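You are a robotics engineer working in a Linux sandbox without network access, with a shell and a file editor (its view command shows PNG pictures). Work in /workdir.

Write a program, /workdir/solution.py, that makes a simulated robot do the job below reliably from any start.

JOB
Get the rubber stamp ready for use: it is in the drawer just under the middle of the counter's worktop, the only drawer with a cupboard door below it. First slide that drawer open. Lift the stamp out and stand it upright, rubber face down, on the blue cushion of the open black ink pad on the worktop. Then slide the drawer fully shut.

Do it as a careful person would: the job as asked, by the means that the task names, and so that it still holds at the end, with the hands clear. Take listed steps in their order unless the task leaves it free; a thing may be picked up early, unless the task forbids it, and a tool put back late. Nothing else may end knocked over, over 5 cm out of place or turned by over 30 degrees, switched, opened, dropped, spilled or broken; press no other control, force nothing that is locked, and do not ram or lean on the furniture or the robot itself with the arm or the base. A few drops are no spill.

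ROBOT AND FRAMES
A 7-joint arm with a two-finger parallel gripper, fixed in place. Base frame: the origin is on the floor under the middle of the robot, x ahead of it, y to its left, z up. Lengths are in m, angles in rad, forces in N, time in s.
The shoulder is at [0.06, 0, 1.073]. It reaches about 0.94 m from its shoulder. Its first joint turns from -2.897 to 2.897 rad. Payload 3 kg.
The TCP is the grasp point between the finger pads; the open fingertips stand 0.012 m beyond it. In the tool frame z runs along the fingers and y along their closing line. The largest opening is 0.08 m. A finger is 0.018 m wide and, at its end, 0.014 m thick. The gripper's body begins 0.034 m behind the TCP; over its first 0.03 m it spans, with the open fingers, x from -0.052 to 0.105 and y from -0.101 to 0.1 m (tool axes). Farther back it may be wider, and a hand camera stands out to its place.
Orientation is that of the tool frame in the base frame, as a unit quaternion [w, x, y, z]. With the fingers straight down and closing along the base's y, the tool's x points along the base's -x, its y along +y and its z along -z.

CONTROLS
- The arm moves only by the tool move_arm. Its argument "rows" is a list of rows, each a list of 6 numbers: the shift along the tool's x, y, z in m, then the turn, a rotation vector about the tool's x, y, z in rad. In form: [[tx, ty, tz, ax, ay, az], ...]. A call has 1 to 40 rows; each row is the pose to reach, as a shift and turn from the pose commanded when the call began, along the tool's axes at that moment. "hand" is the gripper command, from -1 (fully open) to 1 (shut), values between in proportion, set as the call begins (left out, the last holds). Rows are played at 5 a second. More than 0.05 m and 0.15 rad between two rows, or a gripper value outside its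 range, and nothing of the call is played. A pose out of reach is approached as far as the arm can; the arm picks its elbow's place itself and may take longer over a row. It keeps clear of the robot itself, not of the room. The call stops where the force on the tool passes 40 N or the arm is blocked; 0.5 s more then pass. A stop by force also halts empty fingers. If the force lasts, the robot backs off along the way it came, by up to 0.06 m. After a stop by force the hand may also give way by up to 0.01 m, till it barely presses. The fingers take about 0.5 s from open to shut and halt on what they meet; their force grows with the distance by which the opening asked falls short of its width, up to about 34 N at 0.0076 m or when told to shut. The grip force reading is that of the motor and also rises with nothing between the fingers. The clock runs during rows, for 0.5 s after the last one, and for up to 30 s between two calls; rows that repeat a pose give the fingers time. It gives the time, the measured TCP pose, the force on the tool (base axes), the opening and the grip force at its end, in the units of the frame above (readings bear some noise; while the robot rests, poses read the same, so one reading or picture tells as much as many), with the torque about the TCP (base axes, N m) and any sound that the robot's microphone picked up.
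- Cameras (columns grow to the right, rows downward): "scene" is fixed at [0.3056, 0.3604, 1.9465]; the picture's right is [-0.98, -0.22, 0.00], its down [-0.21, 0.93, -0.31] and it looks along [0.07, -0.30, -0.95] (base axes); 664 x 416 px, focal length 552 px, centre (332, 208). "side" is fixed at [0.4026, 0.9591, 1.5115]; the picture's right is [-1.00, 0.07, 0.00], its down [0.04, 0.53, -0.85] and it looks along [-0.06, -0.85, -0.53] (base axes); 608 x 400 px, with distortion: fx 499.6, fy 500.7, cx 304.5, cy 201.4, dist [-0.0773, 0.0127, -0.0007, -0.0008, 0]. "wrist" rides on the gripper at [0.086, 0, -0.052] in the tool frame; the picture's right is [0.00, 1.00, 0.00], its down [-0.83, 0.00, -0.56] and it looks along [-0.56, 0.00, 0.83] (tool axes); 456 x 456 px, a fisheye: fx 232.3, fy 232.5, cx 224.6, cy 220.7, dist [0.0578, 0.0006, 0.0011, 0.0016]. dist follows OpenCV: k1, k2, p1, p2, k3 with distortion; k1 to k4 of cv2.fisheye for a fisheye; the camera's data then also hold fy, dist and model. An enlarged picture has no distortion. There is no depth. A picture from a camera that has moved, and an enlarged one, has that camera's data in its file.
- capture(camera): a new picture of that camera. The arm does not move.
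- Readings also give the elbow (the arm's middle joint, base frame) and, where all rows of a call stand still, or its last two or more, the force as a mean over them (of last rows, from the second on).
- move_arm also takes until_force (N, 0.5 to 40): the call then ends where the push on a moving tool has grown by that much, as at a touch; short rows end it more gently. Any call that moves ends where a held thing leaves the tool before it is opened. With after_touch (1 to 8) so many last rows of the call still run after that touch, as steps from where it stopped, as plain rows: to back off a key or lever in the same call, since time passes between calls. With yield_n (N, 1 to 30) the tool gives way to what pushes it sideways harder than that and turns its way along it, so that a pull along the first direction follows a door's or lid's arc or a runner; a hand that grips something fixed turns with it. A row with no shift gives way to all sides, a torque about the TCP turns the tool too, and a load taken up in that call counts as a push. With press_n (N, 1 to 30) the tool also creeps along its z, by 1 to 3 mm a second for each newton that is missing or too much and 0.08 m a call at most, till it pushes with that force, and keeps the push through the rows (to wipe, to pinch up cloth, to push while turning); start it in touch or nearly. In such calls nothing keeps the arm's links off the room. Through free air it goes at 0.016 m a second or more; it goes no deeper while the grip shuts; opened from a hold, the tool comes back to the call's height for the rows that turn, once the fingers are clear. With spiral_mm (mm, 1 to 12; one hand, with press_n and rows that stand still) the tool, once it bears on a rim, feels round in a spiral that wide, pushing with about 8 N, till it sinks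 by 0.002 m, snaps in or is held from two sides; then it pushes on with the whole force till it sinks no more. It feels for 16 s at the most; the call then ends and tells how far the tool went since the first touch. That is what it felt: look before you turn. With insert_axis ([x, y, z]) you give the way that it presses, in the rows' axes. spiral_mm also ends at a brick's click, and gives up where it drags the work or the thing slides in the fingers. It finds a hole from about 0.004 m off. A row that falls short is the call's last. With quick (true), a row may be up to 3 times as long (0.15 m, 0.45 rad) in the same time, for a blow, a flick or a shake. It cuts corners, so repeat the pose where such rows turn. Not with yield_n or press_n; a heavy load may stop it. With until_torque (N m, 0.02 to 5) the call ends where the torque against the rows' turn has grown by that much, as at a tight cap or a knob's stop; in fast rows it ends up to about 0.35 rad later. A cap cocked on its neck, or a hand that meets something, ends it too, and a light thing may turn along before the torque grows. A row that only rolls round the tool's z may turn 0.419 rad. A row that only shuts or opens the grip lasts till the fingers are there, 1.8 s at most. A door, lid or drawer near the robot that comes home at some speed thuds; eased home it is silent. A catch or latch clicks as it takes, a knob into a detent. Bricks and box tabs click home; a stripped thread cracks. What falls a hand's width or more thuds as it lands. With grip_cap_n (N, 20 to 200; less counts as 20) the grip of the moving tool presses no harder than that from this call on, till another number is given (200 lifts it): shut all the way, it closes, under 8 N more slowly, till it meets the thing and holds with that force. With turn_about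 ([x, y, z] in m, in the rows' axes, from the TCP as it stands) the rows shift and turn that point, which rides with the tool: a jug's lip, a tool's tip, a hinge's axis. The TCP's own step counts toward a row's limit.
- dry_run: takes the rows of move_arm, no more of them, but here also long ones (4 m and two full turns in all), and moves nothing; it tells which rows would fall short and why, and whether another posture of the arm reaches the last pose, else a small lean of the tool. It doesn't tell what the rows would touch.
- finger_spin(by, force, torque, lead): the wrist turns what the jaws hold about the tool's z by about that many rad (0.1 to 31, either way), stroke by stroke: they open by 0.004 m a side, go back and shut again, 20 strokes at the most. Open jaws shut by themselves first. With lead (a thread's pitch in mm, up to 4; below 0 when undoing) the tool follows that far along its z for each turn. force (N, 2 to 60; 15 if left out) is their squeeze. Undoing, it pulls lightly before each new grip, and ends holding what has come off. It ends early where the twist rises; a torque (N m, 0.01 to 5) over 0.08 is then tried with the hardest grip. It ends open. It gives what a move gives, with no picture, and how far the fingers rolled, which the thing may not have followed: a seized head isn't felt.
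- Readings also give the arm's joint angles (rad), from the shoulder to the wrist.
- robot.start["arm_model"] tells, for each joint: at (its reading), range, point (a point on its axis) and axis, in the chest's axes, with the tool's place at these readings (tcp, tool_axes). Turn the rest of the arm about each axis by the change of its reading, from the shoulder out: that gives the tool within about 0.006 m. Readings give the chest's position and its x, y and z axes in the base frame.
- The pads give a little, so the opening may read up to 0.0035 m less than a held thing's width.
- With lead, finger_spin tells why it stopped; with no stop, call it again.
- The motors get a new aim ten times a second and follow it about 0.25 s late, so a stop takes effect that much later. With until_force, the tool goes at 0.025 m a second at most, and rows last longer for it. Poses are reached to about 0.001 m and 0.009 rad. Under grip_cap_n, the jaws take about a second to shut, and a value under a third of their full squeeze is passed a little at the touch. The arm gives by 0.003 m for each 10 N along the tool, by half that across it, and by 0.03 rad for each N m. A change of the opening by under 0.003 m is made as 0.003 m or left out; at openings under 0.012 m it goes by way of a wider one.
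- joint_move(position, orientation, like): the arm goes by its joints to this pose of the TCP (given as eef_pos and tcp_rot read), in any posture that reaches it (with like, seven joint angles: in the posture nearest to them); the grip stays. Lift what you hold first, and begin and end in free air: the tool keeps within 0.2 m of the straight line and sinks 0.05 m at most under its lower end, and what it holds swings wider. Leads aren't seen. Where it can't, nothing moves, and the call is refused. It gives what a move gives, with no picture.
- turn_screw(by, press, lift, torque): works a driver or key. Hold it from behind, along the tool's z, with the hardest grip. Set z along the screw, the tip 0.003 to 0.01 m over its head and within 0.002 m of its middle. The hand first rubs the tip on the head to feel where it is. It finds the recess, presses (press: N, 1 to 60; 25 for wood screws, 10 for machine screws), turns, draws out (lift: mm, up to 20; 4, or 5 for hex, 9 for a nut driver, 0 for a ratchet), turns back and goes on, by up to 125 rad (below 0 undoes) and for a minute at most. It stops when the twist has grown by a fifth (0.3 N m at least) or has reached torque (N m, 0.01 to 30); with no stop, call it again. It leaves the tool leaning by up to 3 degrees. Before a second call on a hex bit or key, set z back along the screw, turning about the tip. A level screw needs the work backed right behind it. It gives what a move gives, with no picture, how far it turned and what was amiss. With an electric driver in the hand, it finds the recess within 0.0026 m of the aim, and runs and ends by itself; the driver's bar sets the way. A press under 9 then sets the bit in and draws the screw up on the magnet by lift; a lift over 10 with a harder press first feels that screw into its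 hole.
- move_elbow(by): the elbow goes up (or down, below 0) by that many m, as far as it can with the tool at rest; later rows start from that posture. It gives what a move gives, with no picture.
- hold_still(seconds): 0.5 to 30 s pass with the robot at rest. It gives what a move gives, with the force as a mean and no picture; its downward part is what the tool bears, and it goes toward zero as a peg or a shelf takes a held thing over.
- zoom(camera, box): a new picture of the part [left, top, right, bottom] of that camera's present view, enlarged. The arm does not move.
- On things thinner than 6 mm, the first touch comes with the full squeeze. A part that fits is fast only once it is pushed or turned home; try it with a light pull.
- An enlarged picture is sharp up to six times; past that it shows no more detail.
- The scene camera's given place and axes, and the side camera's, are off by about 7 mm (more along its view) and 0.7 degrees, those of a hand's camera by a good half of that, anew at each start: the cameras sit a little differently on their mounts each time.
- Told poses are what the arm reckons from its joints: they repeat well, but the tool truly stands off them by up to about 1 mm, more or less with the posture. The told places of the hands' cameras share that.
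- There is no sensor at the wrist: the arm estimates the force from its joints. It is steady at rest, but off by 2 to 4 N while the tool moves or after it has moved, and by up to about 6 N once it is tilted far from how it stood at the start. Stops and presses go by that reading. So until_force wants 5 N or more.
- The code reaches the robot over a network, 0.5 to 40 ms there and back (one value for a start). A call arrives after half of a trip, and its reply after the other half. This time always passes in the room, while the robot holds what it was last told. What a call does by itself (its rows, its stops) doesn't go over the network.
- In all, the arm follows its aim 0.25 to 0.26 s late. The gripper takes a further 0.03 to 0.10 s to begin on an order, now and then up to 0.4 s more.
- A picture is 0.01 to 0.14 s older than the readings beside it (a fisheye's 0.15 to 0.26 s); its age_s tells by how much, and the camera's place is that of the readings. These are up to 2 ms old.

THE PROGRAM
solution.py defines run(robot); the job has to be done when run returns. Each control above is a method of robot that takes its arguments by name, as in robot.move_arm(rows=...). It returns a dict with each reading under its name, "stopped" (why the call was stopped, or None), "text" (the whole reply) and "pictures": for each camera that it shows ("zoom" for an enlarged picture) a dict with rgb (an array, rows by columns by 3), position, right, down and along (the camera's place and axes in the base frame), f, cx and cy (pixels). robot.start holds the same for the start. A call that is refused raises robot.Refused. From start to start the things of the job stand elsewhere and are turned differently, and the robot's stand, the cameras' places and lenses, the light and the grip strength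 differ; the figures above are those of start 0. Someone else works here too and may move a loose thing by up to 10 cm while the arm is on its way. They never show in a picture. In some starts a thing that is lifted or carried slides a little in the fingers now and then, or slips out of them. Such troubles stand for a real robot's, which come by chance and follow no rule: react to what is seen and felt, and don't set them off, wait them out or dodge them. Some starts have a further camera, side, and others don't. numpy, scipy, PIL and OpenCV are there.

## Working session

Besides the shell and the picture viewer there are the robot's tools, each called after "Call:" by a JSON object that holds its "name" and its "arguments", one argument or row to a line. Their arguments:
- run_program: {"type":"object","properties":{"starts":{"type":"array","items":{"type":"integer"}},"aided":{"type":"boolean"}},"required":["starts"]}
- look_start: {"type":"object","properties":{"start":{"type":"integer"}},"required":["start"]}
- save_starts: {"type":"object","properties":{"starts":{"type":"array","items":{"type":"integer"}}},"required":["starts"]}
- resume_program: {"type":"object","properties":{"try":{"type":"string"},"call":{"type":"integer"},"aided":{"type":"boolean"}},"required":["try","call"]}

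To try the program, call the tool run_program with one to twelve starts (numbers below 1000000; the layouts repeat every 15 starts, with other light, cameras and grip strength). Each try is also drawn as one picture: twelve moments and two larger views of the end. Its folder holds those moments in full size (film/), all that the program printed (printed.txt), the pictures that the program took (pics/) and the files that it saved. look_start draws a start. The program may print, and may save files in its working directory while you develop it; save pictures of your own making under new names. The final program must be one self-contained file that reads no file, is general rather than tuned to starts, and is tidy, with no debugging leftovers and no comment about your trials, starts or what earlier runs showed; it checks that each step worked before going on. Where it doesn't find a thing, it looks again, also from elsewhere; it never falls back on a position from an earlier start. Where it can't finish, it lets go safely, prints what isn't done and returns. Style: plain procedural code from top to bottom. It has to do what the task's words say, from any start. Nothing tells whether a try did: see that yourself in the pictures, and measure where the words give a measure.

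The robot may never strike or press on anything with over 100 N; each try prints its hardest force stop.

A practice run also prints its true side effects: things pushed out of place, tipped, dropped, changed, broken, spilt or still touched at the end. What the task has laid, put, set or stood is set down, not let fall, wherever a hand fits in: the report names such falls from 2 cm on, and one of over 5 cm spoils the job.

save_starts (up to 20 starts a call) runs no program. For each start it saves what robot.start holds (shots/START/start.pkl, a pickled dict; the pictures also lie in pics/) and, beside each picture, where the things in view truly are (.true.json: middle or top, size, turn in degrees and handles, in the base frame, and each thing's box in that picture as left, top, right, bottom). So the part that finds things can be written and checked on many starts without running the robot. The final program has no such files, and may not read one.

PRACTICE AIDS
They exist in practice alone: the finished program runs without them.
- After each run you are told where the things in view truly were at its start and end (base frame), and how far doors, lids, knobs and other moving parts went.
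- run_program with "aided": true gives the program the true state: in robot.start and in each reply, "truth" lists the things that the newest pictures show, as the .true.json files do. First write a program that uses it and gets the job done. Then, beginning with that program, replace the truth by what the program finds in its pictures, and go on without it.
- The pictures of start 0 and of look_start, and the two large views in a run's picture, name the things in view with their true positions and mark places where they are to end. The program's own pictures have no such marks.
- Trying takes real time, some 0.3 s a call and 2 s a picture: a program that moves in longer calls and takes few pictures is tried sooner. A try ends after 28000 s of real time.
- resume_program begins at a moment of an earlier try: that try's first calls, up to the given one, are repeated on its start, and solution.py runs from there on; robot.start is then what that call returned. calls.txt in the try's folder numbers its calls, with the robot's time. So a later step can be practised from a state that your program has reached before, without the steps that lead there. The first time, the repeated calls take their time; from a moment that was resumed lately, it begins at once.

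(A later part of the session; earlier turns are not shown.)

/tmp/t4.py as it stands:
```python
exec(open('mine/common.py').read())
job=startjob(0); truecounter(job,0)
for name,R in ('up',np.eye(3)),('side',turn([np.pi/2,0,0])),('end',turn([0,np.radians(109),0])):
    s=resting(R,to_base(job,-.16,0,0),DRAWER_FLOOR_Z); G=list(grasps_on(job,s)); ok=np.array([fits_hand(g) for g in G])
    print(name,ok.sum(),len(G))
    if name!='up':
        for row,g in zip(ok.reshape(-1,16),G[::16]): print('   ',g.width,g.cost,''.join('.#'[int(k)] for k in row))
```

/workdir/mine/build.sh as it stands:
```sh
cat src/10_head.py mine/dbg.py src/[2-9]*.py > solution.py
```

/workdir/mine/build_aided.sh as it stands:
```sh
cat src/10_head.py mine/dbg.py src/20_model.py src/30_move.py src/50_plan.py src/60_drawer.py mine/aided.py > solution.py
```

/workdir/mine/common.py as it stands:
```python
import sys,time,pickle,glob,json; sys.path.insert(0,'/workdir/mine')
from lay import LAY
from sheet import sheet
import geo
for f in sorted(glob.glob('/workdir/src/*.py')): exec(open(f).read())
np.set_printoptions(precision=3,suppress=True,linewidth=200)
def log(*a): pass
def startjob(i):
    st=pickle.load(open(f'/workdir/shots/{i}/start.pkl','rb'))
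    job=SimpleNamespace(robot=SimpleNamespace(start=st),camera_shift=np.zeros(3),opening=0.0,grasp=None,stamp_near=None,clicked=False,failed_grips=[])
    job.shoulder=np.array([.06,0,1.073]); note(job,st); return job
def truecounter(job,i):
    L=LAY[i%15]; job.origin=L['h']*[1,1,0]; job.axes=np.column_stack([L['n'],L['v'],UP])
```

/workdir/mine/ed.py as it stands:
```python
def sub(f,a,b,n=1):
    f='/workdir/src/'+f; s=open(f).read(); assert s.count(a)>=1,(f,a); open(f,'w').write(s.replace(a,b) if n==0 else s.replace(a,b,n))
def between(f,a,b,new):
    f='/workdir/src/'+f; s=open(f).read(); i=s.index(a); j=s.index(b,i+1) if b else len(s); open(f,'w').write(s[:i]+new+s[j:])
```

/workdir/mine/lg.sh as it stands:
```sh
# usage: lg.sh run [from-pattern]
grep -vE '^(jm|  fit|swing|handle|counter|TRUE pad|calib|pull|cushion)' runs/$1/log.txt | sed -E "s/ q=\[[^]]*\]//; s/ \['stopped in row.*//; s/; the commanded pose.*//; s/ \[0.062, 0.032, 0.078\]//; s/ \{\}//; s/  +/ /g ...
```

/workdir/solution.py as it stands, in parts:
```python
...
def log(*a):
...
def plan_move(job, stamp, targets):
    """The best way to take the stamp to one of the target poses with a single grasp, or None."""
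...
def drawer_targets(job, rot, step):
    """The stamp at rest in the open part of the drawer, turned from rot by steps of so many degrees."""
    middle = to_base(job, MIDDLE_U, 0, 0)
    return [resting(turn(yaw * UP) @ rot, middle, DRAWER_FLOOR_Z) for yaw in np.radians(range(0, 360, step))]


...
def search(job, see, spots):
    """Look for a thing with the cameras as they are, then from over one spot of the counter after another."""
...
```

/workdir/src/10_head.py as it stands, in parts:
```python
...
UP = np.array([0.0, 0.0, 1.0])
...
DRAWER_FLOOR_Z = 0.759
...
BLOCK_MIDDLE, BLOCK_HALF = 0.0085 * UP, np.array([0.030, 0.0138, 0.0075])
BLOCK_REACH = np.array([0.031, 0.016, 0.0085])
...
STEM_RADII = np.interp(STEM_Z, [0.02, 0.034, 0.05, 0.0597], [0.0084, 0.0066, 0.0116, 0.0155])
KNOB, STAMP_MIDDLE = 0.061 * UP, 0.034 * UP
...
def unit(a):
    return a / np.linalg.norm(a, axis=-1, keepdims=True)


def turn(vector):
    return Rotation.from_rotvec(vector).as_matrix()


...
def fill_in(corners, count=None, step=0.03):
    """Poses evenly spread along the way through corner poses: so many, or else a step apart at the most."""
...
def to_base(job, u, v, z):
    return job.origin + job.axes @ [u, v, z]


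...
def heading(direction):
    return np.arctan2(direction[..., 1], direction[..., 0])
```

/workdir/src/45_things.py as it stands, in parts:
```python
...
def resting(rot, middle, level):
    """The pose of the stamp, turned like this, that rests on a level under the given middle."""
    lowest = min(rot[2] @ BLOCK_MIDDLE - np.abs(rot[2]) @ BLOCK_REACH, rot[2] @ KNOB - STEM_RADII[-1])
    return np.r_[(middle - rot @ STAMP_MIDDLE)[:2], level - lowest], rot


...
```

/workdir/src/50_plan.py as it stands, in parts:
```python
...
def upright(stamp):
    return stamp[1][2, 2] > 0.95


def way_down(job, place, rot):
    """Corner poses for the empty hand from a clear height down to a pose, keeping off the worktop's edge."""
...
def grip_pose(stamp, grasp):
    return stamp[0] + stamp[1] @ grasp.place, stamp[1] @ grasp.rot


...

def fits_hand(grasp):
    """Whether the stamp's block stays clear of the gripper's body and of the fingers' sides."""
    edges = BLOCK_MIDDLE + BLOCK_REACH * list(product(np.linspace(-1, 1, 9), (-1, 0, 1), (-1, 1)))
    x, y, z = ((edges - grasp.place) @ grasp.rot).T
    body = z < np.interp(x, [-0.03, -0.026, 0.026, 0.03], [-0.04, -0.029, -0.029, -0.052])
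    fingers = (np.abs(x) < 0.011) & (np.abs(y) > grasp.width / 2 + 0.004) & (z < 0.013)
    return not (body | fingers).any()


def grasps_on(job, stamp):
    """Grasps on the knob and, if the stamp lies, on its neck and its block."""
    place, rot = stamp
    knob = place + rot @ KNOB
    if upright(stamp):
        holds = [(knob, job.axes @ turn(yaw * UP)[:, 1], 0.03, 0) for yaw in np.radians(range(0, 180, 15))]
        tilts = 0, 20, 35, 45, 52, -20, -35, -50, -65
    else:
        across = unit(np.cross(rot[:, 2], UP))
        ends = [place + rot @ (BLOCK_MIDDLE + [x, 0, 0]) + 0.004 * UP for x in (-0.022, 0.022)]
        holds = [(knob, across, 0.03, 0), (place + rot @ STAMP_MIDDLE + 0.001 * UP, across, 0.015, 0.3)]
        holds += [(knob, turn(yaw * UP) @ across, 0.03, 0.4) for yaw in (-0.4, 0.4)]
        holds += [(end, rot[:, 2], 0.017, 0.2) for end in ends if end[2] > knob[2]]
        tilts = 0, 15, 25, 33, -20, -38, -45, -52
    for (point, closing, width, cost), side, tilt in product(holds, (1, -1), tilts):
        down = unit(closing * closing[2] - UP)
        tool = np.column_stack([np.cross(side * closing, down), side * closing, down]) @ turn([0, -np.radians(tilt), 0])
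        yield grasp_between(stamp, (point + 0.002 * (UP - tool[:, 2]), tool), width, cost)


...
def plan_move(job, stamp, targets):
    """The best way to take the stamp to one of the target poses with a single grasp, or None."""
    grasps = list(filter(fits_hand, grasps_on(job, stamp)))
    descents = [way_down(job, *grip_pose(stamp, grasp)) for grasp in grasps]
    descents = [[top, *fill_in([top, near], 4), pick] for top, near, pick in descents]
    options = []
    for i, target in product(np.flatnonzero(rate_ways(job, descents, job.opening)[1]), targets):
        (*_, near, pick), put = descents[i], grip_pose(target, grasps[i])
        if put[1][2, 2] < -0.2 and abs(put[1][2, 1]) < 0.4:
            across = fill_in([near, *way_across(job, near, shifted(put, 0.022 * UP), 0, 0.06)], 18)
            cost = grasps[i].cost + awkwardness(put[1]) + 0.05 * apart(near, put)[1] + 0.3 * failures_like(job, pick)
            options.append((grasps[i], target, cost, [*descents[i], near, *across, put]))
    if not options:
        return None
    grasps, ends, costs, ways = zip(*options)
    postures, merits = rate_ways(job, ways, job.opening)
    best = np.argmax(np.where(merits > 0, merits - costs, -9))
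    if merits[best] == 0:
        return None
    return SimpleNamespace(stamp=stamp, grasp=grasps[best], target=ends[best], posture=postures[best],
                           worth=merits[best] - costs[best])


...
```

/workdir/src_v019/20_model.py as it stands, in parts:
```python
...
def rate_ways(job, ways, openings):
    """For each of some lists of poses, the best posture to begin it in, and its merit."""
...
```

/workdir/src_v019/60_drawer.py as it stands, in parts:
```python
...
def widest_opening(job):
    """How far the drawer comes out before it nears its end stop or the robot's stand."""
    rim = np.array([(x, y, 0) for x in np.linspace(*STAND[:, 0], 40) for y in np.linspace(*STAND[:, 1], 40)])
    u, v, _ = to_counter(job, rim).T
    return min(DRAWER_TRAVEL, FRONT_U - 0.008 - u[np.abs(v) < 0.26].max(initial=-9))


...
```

```bash
cd /workdir; cat > /tmp/t6.py <<'EOF'
exec(open('mine/common.py').read())
from multiprocessing import Pool
def one(seed):
    rng=np.random.default_rng(seed); lay=int(rng.integers(15))
    job=startjob(lay); truecounter(job,lay); job.opening=widest_opening(job)
    while True:
        u,v=rng.normal(-.15,.11),rng.normal(0,.1)
        if 0.105-job.opening<u<0.08 and abs(v)<0.17: break
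    end=rng.random()<.2; yaw=rng.uniform(0,6.28)
    rot=job.axes@turn(yaw*UP)@(turn([np.pi/2,0,0]) if not end else turn([0,np.radians(109),0]))
    s=resting(rot,to_base(job,u,v,0),DRAWER_FLOOR_Z)
    G=list(filter(fits_hand,grasps_on(job,s)))
    De=[way_down(job,*grip_pose(s,g)) for g in G]; De=[[t,*fill_in([t,n],4),p] for t,n,p in De]
    m=rate_ways(job,De,job.opening)[1]
    return None if m.max()>0 else '%s L%d %.2f %.2f %.0f'%('e' if end else 's',lay,u,v,np.degrees(heading(s[1][:,2]@job.axes)))
if __name__=='__main__':
    with Pool(2) as p: R=p.map(one,range(400))
    F=[r for r in R if r]; print(len(F),'of',len(R),'; '.join(F))
EOF
python3 /tmp/t6.py; cp src/50_plan.py /tmp/50_plan_before.py; cat > /tmp/e.py <<'EOF'
exec(open('/workdir/mine/ed.py').read())
between('50_plan.py','def fits_hand','def grasps_on','''def fits_hand(grasp):
    """Whether the stamp stays clear of the gripper's body and of the fingers' sides."""
    block = BLOCK_MIDDLE + BLOCK_REACH * list(product(np.linspace(-1, 1, 9), (-1, 0, 1), (-1, 1)))
    knob = KNOB + STEM_RADII[-1] * unit(np.array(list(product((-1, 0, 1), repeat=3))) + 1e-9)
    x, y, z = ((np.vstack([block, knob]) - grasp.place) @ grasp.rot).T
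    body = z < np.interp(x, [-0.03, -0.026, 0.026, 0.03], [-0.04, -0.029, -0.029, -0.052])
    fingers = (np.abs(x) < 0.011) & (np.abs(y) > grasp.width / 2 + 0.004) & (z < 0.013)
    return not (body | fingers).any()


''')
sub('50_plan.py','''        holds += [(end, rot[:, 2], 0.017, 0.2) for end in ends if end[2] > knob[2]]
''','''        ends = [end for end in ends if end[2] > knob[2]]
        holds += [(end, rot[:, 2], 0.017, 0.2) for end in ends]
        holds += [(np.mean(ends, 0), across, 2 * BLOCK_REACH @ np.abs(across @ rot), 0.5)] if ends else []
''')
sub('50_plan.py','''        if put[1][2, 2] < -0.2 and abs(put[1][2, 1]) < 0.4:
''','''        fingers_foul = upright(target) and grasps[i].place[2] < 0.025
        if put[1][2, 2] < -0.2 and abs(put[1][2, 1]) < 0.4 and not fingers_foul:
''')
EOF
python3 /tmp/e.py; python3 /tmp/t4.py; python3 /tmp/t6.py
```

```text
53 of 400 s L6 -0.12 -0.17 168; e L11 -0.23 -0.08 -175; e L2 -0.00 0.12 53; e L13 -0.06 -0.14 -154; s L13 -0.02 0.14 57; s L4 0.04 -0.00 62; s L12 0.02 0.13 138; s L14 0.01 -0.12 163; s L0 -0.10 0.16 52; s L8 0.04 0.10 -62; s L9 -0.04 -0.12 12; s L12 0.01 -0.08 101; s L2 -0.02 -0.04 -25; e L2 -0.05 -0.06 28; s L1 -0.05 -0.14 95; e L6 0.05 -0.08 -88; e L0 -0.19 0.13 63; e L6 -0.01 -0.06 29; s L9 0.05 -0.12 128; e L5 0.05 -0.00 -166; s L6 -0.11 -0.14 178; s L14 -0.01 0.14 121; s L11 0.05 -0.08 -23; s L11 -0.03 0.16 -166; s L8 0.06 0.01 -143; e L12 0.01 0.02 -13; s L3 -0.08 0.14 -50; e L6 -0.09 -0.11 -163; s L13 -0.32 -0.14 -117; s L14 0.07 0.12 151; s L13 0.04 -0.17 129; s L1 -0.01 0.14 -36; s L8 0.03 0.03 54; s L9 -0.02 -0.16 144; s L6 0.01 0.11 -10; s L14 -0.07 -0.17 -1; s L1 -0.12 0.17 127; s L11 0.05 0.13 -105; s L12 0.07 0.07 26; e L1 -0.04 0.14 -173; s L8 0.05 -0.06 -41; s L14 -0.30 0.16 -21; s L1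 0.03 0.02 -4; e L3 0.01 0.03 -41; s L5 0.05 -0.02 -148; s L2 0.00 0.13 -16; s L4 -0.06 0.14 37; s L0 0.03 -0.03 -101; s L8 -0.34 0.08 140; e L2 -0.04 -0.16 4; s L0 -0.00 -0.05 -122; s L5 -0.01 -0.15 -53; s L5 -0.00 0.03 -114
up 216 216
side 59 112
    0.03 0 #####...########
    0.015 0.3 #####...##..##..
    0.03 0.4 #####...###.####
    0.03 0.4 #####...###.####
    0.017 0.2 ................
    0.017 0.2 ................
    0.062 0.5 #############...
end 53 112
    0.03 0 .###....#...####
    0.015 0.3 .###........####
    0.03 0.4 .###........####
    0.03 0.4 .###........####
    0.017 0.2 ###.#...###.#...
    0.017 0.2 ................
    0.032 0.5 ################
76 of 400 s L6 -0.12 -0.17 168; e L2 -0.00 0.12 53; e L13 -0.06 -0.14 -154; s L8 -0.08 0.10 134; s L13 -0.02 0.14 57; s L4 0.04 -0.00 62; s L11 -0.22 0.14 -144; s L12 0.02 0.13 138; s L1 -0.07 0.12 -55; s L7 -0.02 -0.03 -114; s L14 0.01 -0.12 163; s L7 -0.17 -0.14 -141; s L2 -0.13 0.12 10; s L7 -0.06 0.07 -99; s L8 0.04 0.10 -62; s L0 -0.06 -0.07 70; s L10 -0.04 0.11 57; s L9 -0.04 -0.12 12; s L11 -0.07 -0.13 -150; s L12 0.01 -0.08 101; s L1 -0.36 -0.00 87; s L8 -0.14 0.12 -4; s L1 -0.05 -0.14 95; e L6 0.05 -0.08 -88; s L4 -0.05 -0.14 -112; e L6 -0.01 -0.06 29; s L12 -0.13 -0.17 -149; s L14 -0.32 0.14 -149; s L9 0.05 -0.12 128; e L5 0.05 -0.00 -166; s L6 -0.11 -0.14 178; s L14 -0.01 0.14 121; s L8 -0.06 0.06 102; s L13 -0.17 0.16 -18; s L11 0.05 -0.08 -23; s L11 -0.03 0.16 -166; s L8 0.06 0.01 -143; e L12 0.01 0.02 -13; s L14 -0.06 -0.02 77; s L3 -0.08 0.14 -50; e L6 -0.09 -0.11 -163; s L11 -0.03 0.01 -69; s L13 -0.32 -0.14 -117; s L14 0.07 0.12 151; s L12 -0.29 -0.16 146; s L13 0.04 -0.17 129; s L1 -0.01 0.14 -36; s L8 0.03 0.03 54; s L9 -0.02 -0.16 144; s L6 0.01 0.11 -10; s L14 -0.07 -0.17 -1; s L1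 -0.12 0.17 127; s L11 0.05 0.13 -105; e L7 -0.00 0.01 -88; s L12 0.07 0.07 26; e L1 -0.04 0.14 -173; s L8 0.05 -0.06 -41; s L14 -0.30 0.16 -21; s L1 0.03 0.02 -4; e L3 0.01 0.03 -41; s L5 0.05 -0.02 -148; s L2 0.00 0.13 -16; s L9 -0.12 -0.15 0; s L2 -0.17 0.11 1; s L0 0.03 -0.03 -101; e L2 -0.04 -0.16 4; s L7 -0.22 0.12 -4; s L7 -0.24 0.16 6; s L0 -0.00 -0.05 -122; s L11 -0.08 0.06 -94; s L14 -0.32 0.12 106; s L5 -0.01 -0.15 -53; s L5 -0.00 0.03 -114; s L5 0.01 0.04 98; s L9 -0.11 0.14 -21; s L2 -0.13 0.12 -178
```

```bash
cd /workdir; cat > /tmp/e.py <<'EOF'
exec(open('/workdir/mine/ed.py').read())
sub('50_plan.py','(np.abs(y) > grasp.width / 2 + 0.004)','(np.abs(np.abs(y) - grasp.width / 2 - 0.015) < 0.011)')
EOF
python3 /tmp/e.py; python3 /tmp/t4.py; python3 /tmp/t6.py
```

```text
up 216 216
side 87 112
    0.03 0 #####...########
    0.015 0.3 #####...##..##..
    0.03 0.4 #####...###.####
    0.03 0.4 #####...###.####
    0.017 0.2 ##############..
    0.017 0.2 ######..########
    0.062 0.5 #############...
end 61 112
    0.03 0 .###....#...####
    0.015 0.3 .###........####
    0.03 0.4 .###........####
    0.03 0.4 .###........####
    0.017 0.2 ################
    0.017 0.2 ................
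    0.032 0.5 ################
46 of 400 s L6 -0.12 -0.17 168; e L2 -0.00 0.12 53; e L13 -0.06 -0.14 -154; s L13 -0.02 0.14 57; s L4 0.04 -0.00 62; s L12 0.02 0.13 138; s L14 0.01 -0.12 163; s L8 0.04 0.10 -62; s L9 -0.04 -0.12 12; s L12 0.01 -0.08 101; s L1 -0.05 -0.14 95; e L6 0.05 -0.08 -88; e L6 -0.01 -0.06 29; s L9 0.05 -0.12 128; e L5 0.05 -0.00 -166; s L6 -0.11 -0.14 178; s L14 -0.01 0.14 121; s L11 0.05 -0.08 -23; s L11 -0.03 0.16 -166; s L8 0.06 0.01 -143; e L12 0.01 0.02 -13; s L3 -0.08 0.14 -50; e L6 -0.09 -0.11 -163; s L13 -0.32 -0.14 -117; s L14 0.07 0.12 151; s L13 0.04 -0.17 129; s L1 -0.01 0.14 -36; s L8 0.03 0.03 54; s L9 -0.02 -0.16 144; s L6 0.01 0.11 -10; s L14 -0.07 -0.17 -1; s L1 -0.12 0.17 127; s L11 0.05 0.13 -105; s L12 0.07 0.07 26; e L1 -0.04 0.14 -173; s L8 0.05 -0.06 -41; s L14 -0.30 0.16 -21; s L1 0.03 0.02 -4; e L3 0.01 0.03 -41; s L5 0.05 -0.02 -148; s L2 0.00 0.13 -16; s L0 0.03 -0.03 -101; e L2 -0.04 -0.16 4; s L0 -0.00 -0.05 -122; s L5 -0.01 -0.15 -53; s L5 -0.00 0.03 -114
```

```bash
cd /workdir; cat > mine/inject2.py <<'EOF'


_nm, _go, _k = next_move, grasps_on, [0]
def next_move(job, stamp, cushion):
    global grasps_on
    if not upright(stamp) and _k[0] < 2:
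        _k[0] += 1
        grasps_on = lambda job, s: (g for g in _go(job, s) if g.cost == 0.5)
        targets = drawer_targets(job, stamp[1], 45) if _k[0] == 2 else drawer_targets(job, stamp[1], 45)
        m = plan_move(job, stamp, targets); grasps_on = _go
        log("FORCED", m and m.grasp.width)
        if m: return m
    return _nm(job, stamp, cushion)
EOF
sh mine/build.sh; cat mine/inject2.py >> solution.py; python3 -c "import solution"
```

```text
(no output)
```

Call:
{"name": "run_program", "arguments": {
  "starts": [56,60,29],
  "aided": true
}}

```text
start 56: the program ran to its end; ended at 152 s after 86 calls; force stops 0; side effects: none; picture: runs/021_start56/film.png
truly, at the start (base frame, m): left counter cupboard drawer middle [0.726, 0.448, 0.779], slid to 0.0 (shut 0.0, open 0.475); ink pad top [0.686, 0.162, 0.924], turned 145.0 degrees; kitchen scale tare button middle [0.592, 0.345, 0.929], slid to -0.0 (shut 0.0, open 0.002); kitchen scale middle [0.678, 0.4, 0.919], turned -90.0 degrees
truly, at the end (base frame, m): left counter cupboard drawer middle [0.726, 0.448, 0.779], slid to -0.0 (shut 0.0, open 0.475); rubber stamp middle [0.685, 0.162, 0.963], turned 145.0 degrees; ink pad top [0.686, 0.162, 0.924], turned 146.0 degrees; kitchen scale tare button middle [0.592, 0.345, 0.929], slid to -0.0 (shut 0.0, open 0.002); kitchen scale middle [0.678, 0.4, 0.919], turned -90.0 degrees; scoop middle [0.628, 0.73, 0.931], turned -90.0 degrees; ink pad middle [0.665, 0.132, 0.918], turned 146.0 degrees
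truly, parts that move: left counter cupboard drawer slides from 0 (shut) to 475 (open) mm: 0 at the start, 0 to 352.3 on the way, -0 at the end; kitchen scale tare button slides from 0 (shut) to 2 (open) mm: -0 at the start, -0 to -0 on the way, -0 at the end; left counter cupboard door turns from 0 (shut) to 94 (open) degrees: 0 at the start, 0 to 0 on the way, 0 at the end; cash box key turns from 0 (shut) to 90 (open) degrees: 0 at the start, 0 to 0 on the way, 0 at the end
Trying again: stopped in row 1: the held thing left the tool; the commanded pose is now the measured one
The stamp stands on the cushion and the drawer is shut.

start 60: the program ran to its end; ended at 286 s after 170 calls; force stops 0; side effects: none; picture: runs/021_start60/film.png
truly, at the start (base frame, m): left counter cupboard drawer middle [0.876, 0.298, 0.779], slid to 0.0 (shut 0.0, open 0.475); ink pad top [0.737, -0.052, 0.924], turned -41.0 degrees
truly, at the end (base frame, m): left counter cupboard drawer middle [0.876, 0.298, 0.779], slid to -0.0 (shut 0.0, open 0.475); rubber stamp middle [0.736, -0.054, 0.963], turned -41.0 degrees; ink pad top [0.737, -0.052, 0.924], turned -41.0 degrees; kitchen scale tare button middle [0.742, 0.195, 0.929], slid to -0.0 (shut 0.0, open 0.002); kitchen scale middle [0.828, 0.25, 0.919], turned -90.0 degrees; scoop middle [0.778, 0.58, 0.931], turned -90.0 degrees; ink pad middle [0.761, -0.025, 0.918], turned -41.0 degrees
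truly, parts that move: left counter cupboard drawer slides from 0 (shut) to 475 (open) mm: 0 at the start, 0 to 464.1 on the way, -0 at the end; kitchen scale tare button slides from 0 (shut) to 2 (open) mm: -0 at the start, -0 to -0 on the way, -0 at the end; left counter cupboard door turns from 0 (shut) to 94 (open) degrees: 0 at the start, 0 to 0 on the way, 0 at the end; cash box key turns from 0 (shut) to 90 (open) degrees: 0 at the start, 0 to 0 on the way, 0 at the end
Trying again: stopped in row 3: the held thing left the tool; the commanded pose is now the measured one
Trying again: stopped in row 17: the held thing left the tool; the commanded pose is now the measured one
Trying again: stopped in row 3: the held thing left the tool; the commanded pose is now the measured one
The stamp stands on the cushion and the drawer is shut.

start 29: the program ran to its end; ended at 134 s after 66 calls; force stops 0; side effects: none; picture: runs/021_start29/film.png
truly, at the start (base frame, m): left counter cupboard drawer middle [0.726, 0.547, 0.779], slid to 0.0 (shut 0.0, open 0.475); ink pad top [0.572, 0.307, 0.924], turned 153.0 degrees; ink pad middle [0.555, 0.275, 0.918], turned 153.0 degrees; kitchen scale tare button middle [0.592, 0.445, 0.929], slid to -0.0 (shut 0.0, open 0.002); coin middle [0.578, -0.05, 0.911], turned -80.0 degrees; kitchen scale middle [0.678, 0.5, 0.919], turned -90.0 degrees
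truly, at the end (base frame, m): left counter cupboard drawer middle [0.726, 0.547, 0.779], slid to 0.0 (shut 0.0, open 0.475); rubber stamp middle [0.572, 0.306, 0.963], turned -27.0 degrees; ink pad top [0.572, 0.307, 0.924], turned 153.0 degrees; kitchen scale tare button middle [0.592, 0.445, 0.929], slid to -0.0 (shut 0.0, open 0.002); kitchen scale middle [0.678, 0.5, 0.919], turned -90.0 degrees; ink pad middle [0.555, 0.275, 0.918], turned 153.0 degrees; scoop middle [0.628, 0.83, 0.931], turned -90.0 degrees
truly, parts that move: left counter cupboard drawer slides from 0 (shut) to 475 (open) mm: 0 at the start, 0 to 462.2 on the way, 0 at the end; kitchen scale tare button slides from 0 (shut) to 2 (open) mm: -0 at the start, -0 to -0 on the way, -0 at the end; left counter cupboard door turns from 0 (shut) to 94 (open) degrees: 0 at the start, 0 to 0 on the way, 0 at the end
The stamp stands on the cushion and the drawer is shut.
```

```bash
cd /workdir; sh mine/build.sh; for s in 56 60 29; do echo == $s; sh mine/lg.sh 021_start$s 175 | grep -E '^(FORCED|MOVE|TRUE round|again|setdown|TRUE down|TRUE gripped|jaws 0 ->)|left the|until_force.: 8.*stopped' | awk '/FORCED/{f=1} f' | sed -E 's/ knob in tool.*//; s/stopped in row ([0-9]+): the force.*/STOP \1/; s/\{.until_force.: 8\}//; s/^(MOVE \[[^]]*\] [^[]*)\[.*/\1/; s/^jaws.*gap/gap/' | head -18; done
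```

```text
== 56
== 60
FORCED 0.0620
MOVE [-0.155 -0.034 0.775] 0.0001 0.2789 0.0620 
again [ 1.127 1.373 -0.172] 0.0039 0.9130
gap=0.0619 
TRUE gripped [0.486, 0.43, 0.775] [[0.499, 0.447, 0.775]] -36.0000 89
go [0.46 0.393 0.819] -> t=133.8 [0.4592, 0.3922, 0.8184] F=[-1.2, 0.6, 0.9] gap=0.0 stopped in row 3: the held thing left the tool
TRUE round [0.476, 0.418, 0.775] [[0.488, 0.437, 0.775]] -34.0000 89
FORCED 0.0620
MOVE [-0.179 -0.028 0.775] 0.0000 0.5000 0.0620 
again [-0.642 0.792 -0.076] 0.0042 0.8954
gap=0.0619 
TRUE gripped [0.477, 0.418, 0.775] [[0.489, 0.437, 0.775]] -33.0000 89
again [ 1.562 1.939 -0.372] 0.0194 0.9355
setdown [ 0. -0. -0.001]
TRUE down [0.47, 0.293, 0.775] [[0.482, 0.311, 0.775]] -34.0000 90
TRUE round [0.47, 0.293, 0.775] [[0.482, 0.312, 0.775]] -34.0000 89
MOVE [-0.16 -0. 0.759] 1.0000 0.0114 0.0300 
again [-0.449 -0.674 -0.107] 0.0026 0.9161
== 29
```

```bash
cd /workdir; cat > mine/final.py <<'EOF'
import glob
parts=[''.join(l for l in open(f) if '#DBG' not in l).strip('\n') for f in sorted(glob.glob('/workdir/src/*.py'))]
open('/workdir/solution.py','w').write('\n\n\n'.join(parts)+'\n')
EOF
python3 mine/final.py; wc solution.py; awk 'length>120{print FILENAME":"FNR": "length}' solution.py; python3 -m pyflakes solution.py 2>&1 | head; python3 - <<'EOF'
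import re,ast
s=open('/workdir/solution.py').read(); t=ast.parse(s)
names=[n.name for n in t.body if isinstance(n,(ast.FunctionDef,ast.ClassDef))]+[x.id for n in t.body if isinstance(n,ast.Assign) for x in ast.walk(n.targets[0]) if isinstance(x,ast.Name)]
print([n for n in names if len(re.findall(r'\b'+n+r'\b',s))<2], [w for w in ('log(','truth','DBG','open(') if re.search(r'(?<![.\w])'+re.escape(w),s)])
EOF
sed -n '1,42p' solution.py; sed -n '/^def wood/,/^def way_down/p' solution.py
```

```text
 1101  6696 52437 solution.py
solution.py:507: 123
python3.13: No module named pyflakes
['run'] []
"""Open the middle drawer, stand the rubber stamp on the ink pad's cushion, shut the drawer."""
from contextlib import suppress
from itertools import product
from types import SimpleNamespace

import cv2
import numpy as np
from scipy import ndimage
from scipy.optimize import least_squares
from scipy.spatial.transform import Rotation, Slerp
from scipy.special import expit

UP = np.array([0.0, 0.0, 1.0])

# The counter, in m. Its frame has the origin on the floor under the middle of the shut drawer's
# handle, which is flush with the worktop's edge; u points into the counter, v to the left, z up.
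WORKTOP_Z = 0.910
HANDLE_Z = 0.796
FRONT_U = 0.040
PLINTH_Z = 0.155
DRAWER_FLOOR_Z = 0.759
DRAWER_HALF_WIDTH = 0.204
DRAWER_TRAVEL = 0.465

# The ink pad's cushion, and the stamp, whose frame is on its rubber face with x along the block.
CUSHION_Z = 0.924
CUSHION_SIZE = np.array([0.102, 0.064])
RUBBER_HALF = np.array([0.029, 0.014])
BLOCK_MIDDLE, BLOCK_HALF = 0.0085 * UP, np.array([0.030, 0.0138, 0.0075])
BLOCK_REACH = np.array([0.031, 0.016, 0.0085])
LABEL_MIDDLE, LABEL_HALF = np.array([0, 0.016, 0.0097]), np.array([0.024, 0.0005, 0.005])
STEM_Z = np.linspace(0.02, 0.0597, 12)
STEM_RADII = np.interp(STEM_Z, [0.02, 0.034, 0.05, 0.0597], [0.0084, 0.0066, 0.0116, 0.0155])
KNOB, STAMP_MIDDLE = 0.061 * UP, 0.034 * UP

THINGS_Z = 1.005
CARRY_Z = 1.012
CLEAR_Z = 1.07
MIDDLE_U = -0.16
REGRIP_AT = 0.15
STAND = np.array([[-0.2, -0.13, 0.68], [0.160, 0.214, 0.74]])

def wood(picture):
    """How surely each pixel has the orange-brown of the stamp, from 0 to 1."""
    return np.clip((tint(picture, [1, -0.7, -0.3]) - 0.1) / 0.12, 0, 1)


def expected_wood(picture, view, stamp, blur):
    """How much wood each ray of a view would show with the stamp at this pose.

    Rubber that faces down is too dark to show, and the near side of the block may bear the white label."""
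    eye, rays = (picture["position"] - stamp[0]) @ stamp[1], view.rays @ stamp[1]
    balls = np.outer(STEM_Z, UP) - eye
    stem = (np.sqrt(np.abs((balls ** 2).sum(1) - (rays @ balls.T) ** 2)) - STEM_RADII).min(1)
    normals = unit(np.cross(rays[:, None], np.eye(3)) + 1e-9)
    unseen = 0.002 * abs(stamp[1][2, 2]) * UP
    boxes = (BLOCK_MIDDLE + unseen, BLOCK_HALF - unseen), (LABEL_MIDDLE * [1, np.sign(eye[1]), 1], LABEL_HALF)
    block, label = ((np.abs(normals @ (middle - eye)) - np.abs(normals) @ half).max(1) for middle, half in boxes)
    cover = expit(-np.minimum(stem, block) / blur)
    label = cover * expit(-label / blur)
    return cover - label * np.clip(label @ (cover - view.wood) / (label @ label + 1e-6), 0, 1)


def rays_around(job, picture, middle):
    """Rays that pass near a point unhindered, how much wood each shows, and their spacing there."""
    distance = np.linalg.norm(middle - picture["position"])
    stride = max(int(0.002 * picture["f"] / distance), 1)
    rays, shown = picture["rays"][::stride, ::stride], wood(picture)[::stride, ::stride]
    near = np.linalg.norm(rays - unit(middle - picture["position"]), axis=2) < 0.065 / distance
    rays, shown = rays[near], shown[near]
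    on_the_way = picture["position"] + rays[:, None] * np.linspace(0, distance, 40)[:, None]
    blocked = box_distance(to_counter(job, on_the_way), furniture(job.opening)) < 0.002
    free = ~(blocked & (on_the_way[..., 2] > middle[2] + 0.02)).any(1) & np.isfinite(shown)
    return SimpleNamespace(rays=rays[free], wood=shown[free], spacing=stride * distance / picture["f"])


def fit_stamp(picture, view, guess, slack):
    """The pose near the guess that best covers the wood in view, and the share that overlaps.

    slack tells by how much the knob may be off along x, y, z, and the stamp turned about them."""
    def pose(change):
        rot = turn(change[3:] * slack[3:]) @ guess[1]
        return guess[0] + guess[1] @ KNOB + change[:3] * slack[:3] - rot @ KNOB, rot

    def misfit(change, blur):
        return np.r_[(expected_wood(picture, view, pose(change), blur) - view.wood) * view.spacing / 0.003, change]

    change = np.zeros(6)
    for blur in 0.002, 0.3 * view.spacing:
        change = least_squares(misfit, change, args=(blur,), ftol=1e-3, max_nfev=20).x
    cover = expected_wood(picture, view, pose(change), blur)
    either = max(np.maximum(cover, view.wood).sum(), 0.0009 / view.spacing ** 2)
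    return pose(change), np.minimum(cover, view.wood).sum() / either


def resting(rot, middle, level):
    """The pose of the stamp, turned like this, that rests on a level under the given middle."""
    lowest = min(rot[2] @ BLOCK_MIDDLE - np.abs(rot[2]) @ BLOCK_REACH, rot[2] @ KNOB - STEM_RADII[-1])
    return np.r_[(middle - rot @ STAMP_MIDDLE)[:2], level - lowest], rot


def may_rest_at(job, point, level):
    u, v, _ = to_counter(job, point)
    if level < WORKTOP_Z:
        return FRONT_U + 0.027 < u + job.opening < 0.5 and abs(v) < DRAWER_HALF_WIDTH
    return job.stamp_near is not None and u > 0 and np.linalg.norm((point - job.stamp_near)[:2]) < 0.3


def wholly_in_view(picture, view, stamp):
    """Whether the knob and both ends of the block lie among the unhindered rays."""
    parts = np.array([KNOB, BLOCK_MIDDLE + [0.027, 0, 0], BLOCK_MIDDLE - [0.027, 0, 0]])
    offsets = stamp[0] + parts @ stamp[1].T - picture["position"]
    return (np.linalg.norm(np.cross(view.rays[:, None], offsets), axis=2).min(0) < 0.004).all()


def slack_on(level):
    """How uncertain a resting stamp's pose is: on the worktop it may rest on flat things."""
    rise, lean = (0.0003, 0.005) if level < WORKTOP_Z else (0.02, 0.05)
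    return np.array([0.02, 0.02, rise, lean, lean, 1])


def see_stamp(job, picture):
    """The pose of the stamp, standing or lying, in the drawer or near where it was let go; or None."""
    wooden = np.uint8(wood(picture) > 0.5)
    blobs = ndimage.label(cv2.dilate(wooden, np.ones((11, 11))))[0] * wooden
    sizes = np.bincount(blobs.ravel())
    postures = [np.eye(3), turn([np.pi / 2, 0, 0]), turn([0, np.radians(109), 0])]
    eye, found, best = picture["position"], None, 0.7
    for blob, level in product(np.argsort(-sizes[1:])[:12] + 1, (DRAWER_FLOOR_Z, WORKTOP_Z)):
        ray = unit(picture["rays"][blobs == blob].mean(0))
        steepness = max(-ray[2], 0.05)
        distance = (eye[2] - level - 0.025) / steepness
        middle, area = eye + distance * ray, sizes[blob] * (distance / picture["f"]) ** 2
        if not (may_rest_at(job, middle, level) and 0.0006 < area < 0.008 and distance / steepness < 0.75):
            continue
        view = rays_around(job, picture, middle)
        for posture in postures:
            height = (resting(posture, middle, level)[0] + posture @ STAMP_MIDDLE)[2]
            guesses = [resting(turn(yaw * UP) @ posture, eye + ray * (eye[2] - height) / steepness, level)
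                       for yaw in np.radians(range(0, 360, 15))]
            guess = min(guesses, key=lambda g: np.abs(expected_wood(picture, view, g, 0.002) - view.wood).sum())
            pose, overlap = fit_stamp(picture, view, guess, slack_on(level))
            if overlap > best:
                found, best = pose if wholly_in_view(picture, view, pose) else None, overlap
    return found


def see_again(job, picture, stamp, slack):
    """The pose of the stamp if the picture shows it about where it was taken to be, else None."""
    view = rays_around(job, picture, stamp[0] + stamp[1] @ STAMP_MIDDLE)
    pose, overlap = fit_stamp(picture, view, stamp, slack)
    return pose if overlap > 0.7 else None


# ---------------------------------------------------------------- planning the stamp's moves

def upright(stamp):
    return stamp[1][2, 2] > 0.95


def way_down(job, place, rot):
```

```bash
cd /workdir && ls && cat mine/final.py && cat src/10_head.py && awk 'length>120{print FILENAME": "FNR": "length}' solution.py
```

```text
mine
pics
runs
shots
solution.py
src
src_v014
src_v017
src_v019
start0
import glob
parts=[''.join(l for l in open(f) if '#DBG' not in l).strip('\n') for f in sorted(glob.glob('/workdir/src/*.py'))]
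open('/workdir/solution.py','w').write('\n\n\n'.join(parts)+'\n')
"""Open the middle drawer, stand the rubber stamp on the ink pad's cushion, shut the drawer."""
from contextlib import suppress
from itertools import product
from types import SimpleNamespace

import cv2
import numpy as np
from scipy import ndimage
from scipy.optimize import least_squares
from scipy.spatial.transform import Rotation, Slerp
from scipy.special import expit

UP = np.array([0.0, 0.0, 1.0])

# The counter, in m. Its frame has the origin on the floor under the middle of the shut drawer's
# handle, which is flush with the worktop's edge; u points into the counter, v to the left, z up.
WORKTOP_Z = 0.910
HANDLE_Z = 0.796
FRONT_U = 0.040
PLINTH_Z = 0.155
DRAWER_FLOOR_Z = 0.759
DRAWER_HALF_WIDTH = 0.204
DRAWER_TRAVEL = 0.465

# The ink pad's cushion, and the stamp, whose frame is on its rubber face with x along the block.
CUSHION_Z = 0.924
CUSHION_SIZE = np.array([0.102, 0.064])
RUBBER_HALF = np.array([0.029, 0.014])
BLOCK_MIDDLE, BLOCK_HALF = 0.0085 * UP, np.array([0.030, 0.0138, 0.0075])
BLOCK_REACH = np.array([0.031, 0.016, 0.0085])
LABEL_MIDDLE, LABEL_HALF = np.array([0, 0.016, 0.0097]), np.array([0.024, 0.0005, 0.005])
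STEM_Z = np.linspace(0.02, 0.0597, 12)
STEM_RADII = np.interp(STEM_Z, [0.02, 0.034, 0.05, 0.0597], [0.0084, 0.0066, 0.0116, 0.0155])
KNOB, STAMP_MIDDLE = 0.061 * UP, 0.034 * UP

THINGS_Z = 1.005
CARRY_Z = 1.012
CLEAR_Z = 1.07
MIDDLE_U = -0.16
REGRIP_AT = 0.15
STAND = np.array([[-0.2, -0.13, 0.68], [0.160, 0.214, 0.74]])


class Setback(Exception):
    """A step didn't work out."""


# ---------------------------------------------------------------- geometry

def unit(a):
    return a / np.linalg.norm(a, axis=-1, keepdims=True)


def turn(vector):
    return Rotation.from_rotvec(vector).as_matrix()


def turn_between(first, second):
    """Rotation vector, in base axes, that takes the first orientation to the second."""
    return Rotation.from_matrix(second @ np.swapaxes(first, -1, -2)).as_rotvec()


def apart(first, second):
    """Distance and angle between two poses."""
    return np.linalg.norm(first[0] - second[0], axis=-1), np.linalg.norm(turn_between(first[1], second[1]), axis=-1)


def shifted(pose, shift):
    return pose[0] + shift, pose[1]


def stack(poses):
    """Arrays of the places and of the orientations in a list of poses."""
    return tuple(map(np.array, zip(*poses)))


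def fill_in(corners, count=None, step=0.03):
    """Poses evenly spread along the way through corner poses: so many, or else a step apart at the most."""
    places, rots = stack(corners)
    shifts, twists = apart((places[:-1], rots[:-1]), (places[1:], rots[1:]))
    marks = np.r_[0, np.cumsum(np.maximum(shifts / step, twists / 0.1) + 1e-6)]
    at = np.linspace(0, marks[-1], (count or int(marks[-1]) + 1) + 1)[1:]
    places = np.column_stack([np.interp(at, marks, axis) for axis in places.T])
    return list(zip(places, Slerp(marks, Rotation.from_matrix(rots))(at).as_matrix()))


def pointing(azimuth, tilt=0.0):
    """Fingers down, camera looking toward the azimuth, fingers then tilted toward it."""
    return turn(azimuth * UP) @ turn([0.0, np.pi - tilt, 0.0])


def to_base(job, u, v, z):
    return job.origin + job.axes @ [u, v, z]


def to_counter(job, points):
    return (points - job.origin) @ job.axes


def heading(direction):
    return np.arctan2(direction[..., 1], direction[..., 0])


solution.py: 507: 123
```

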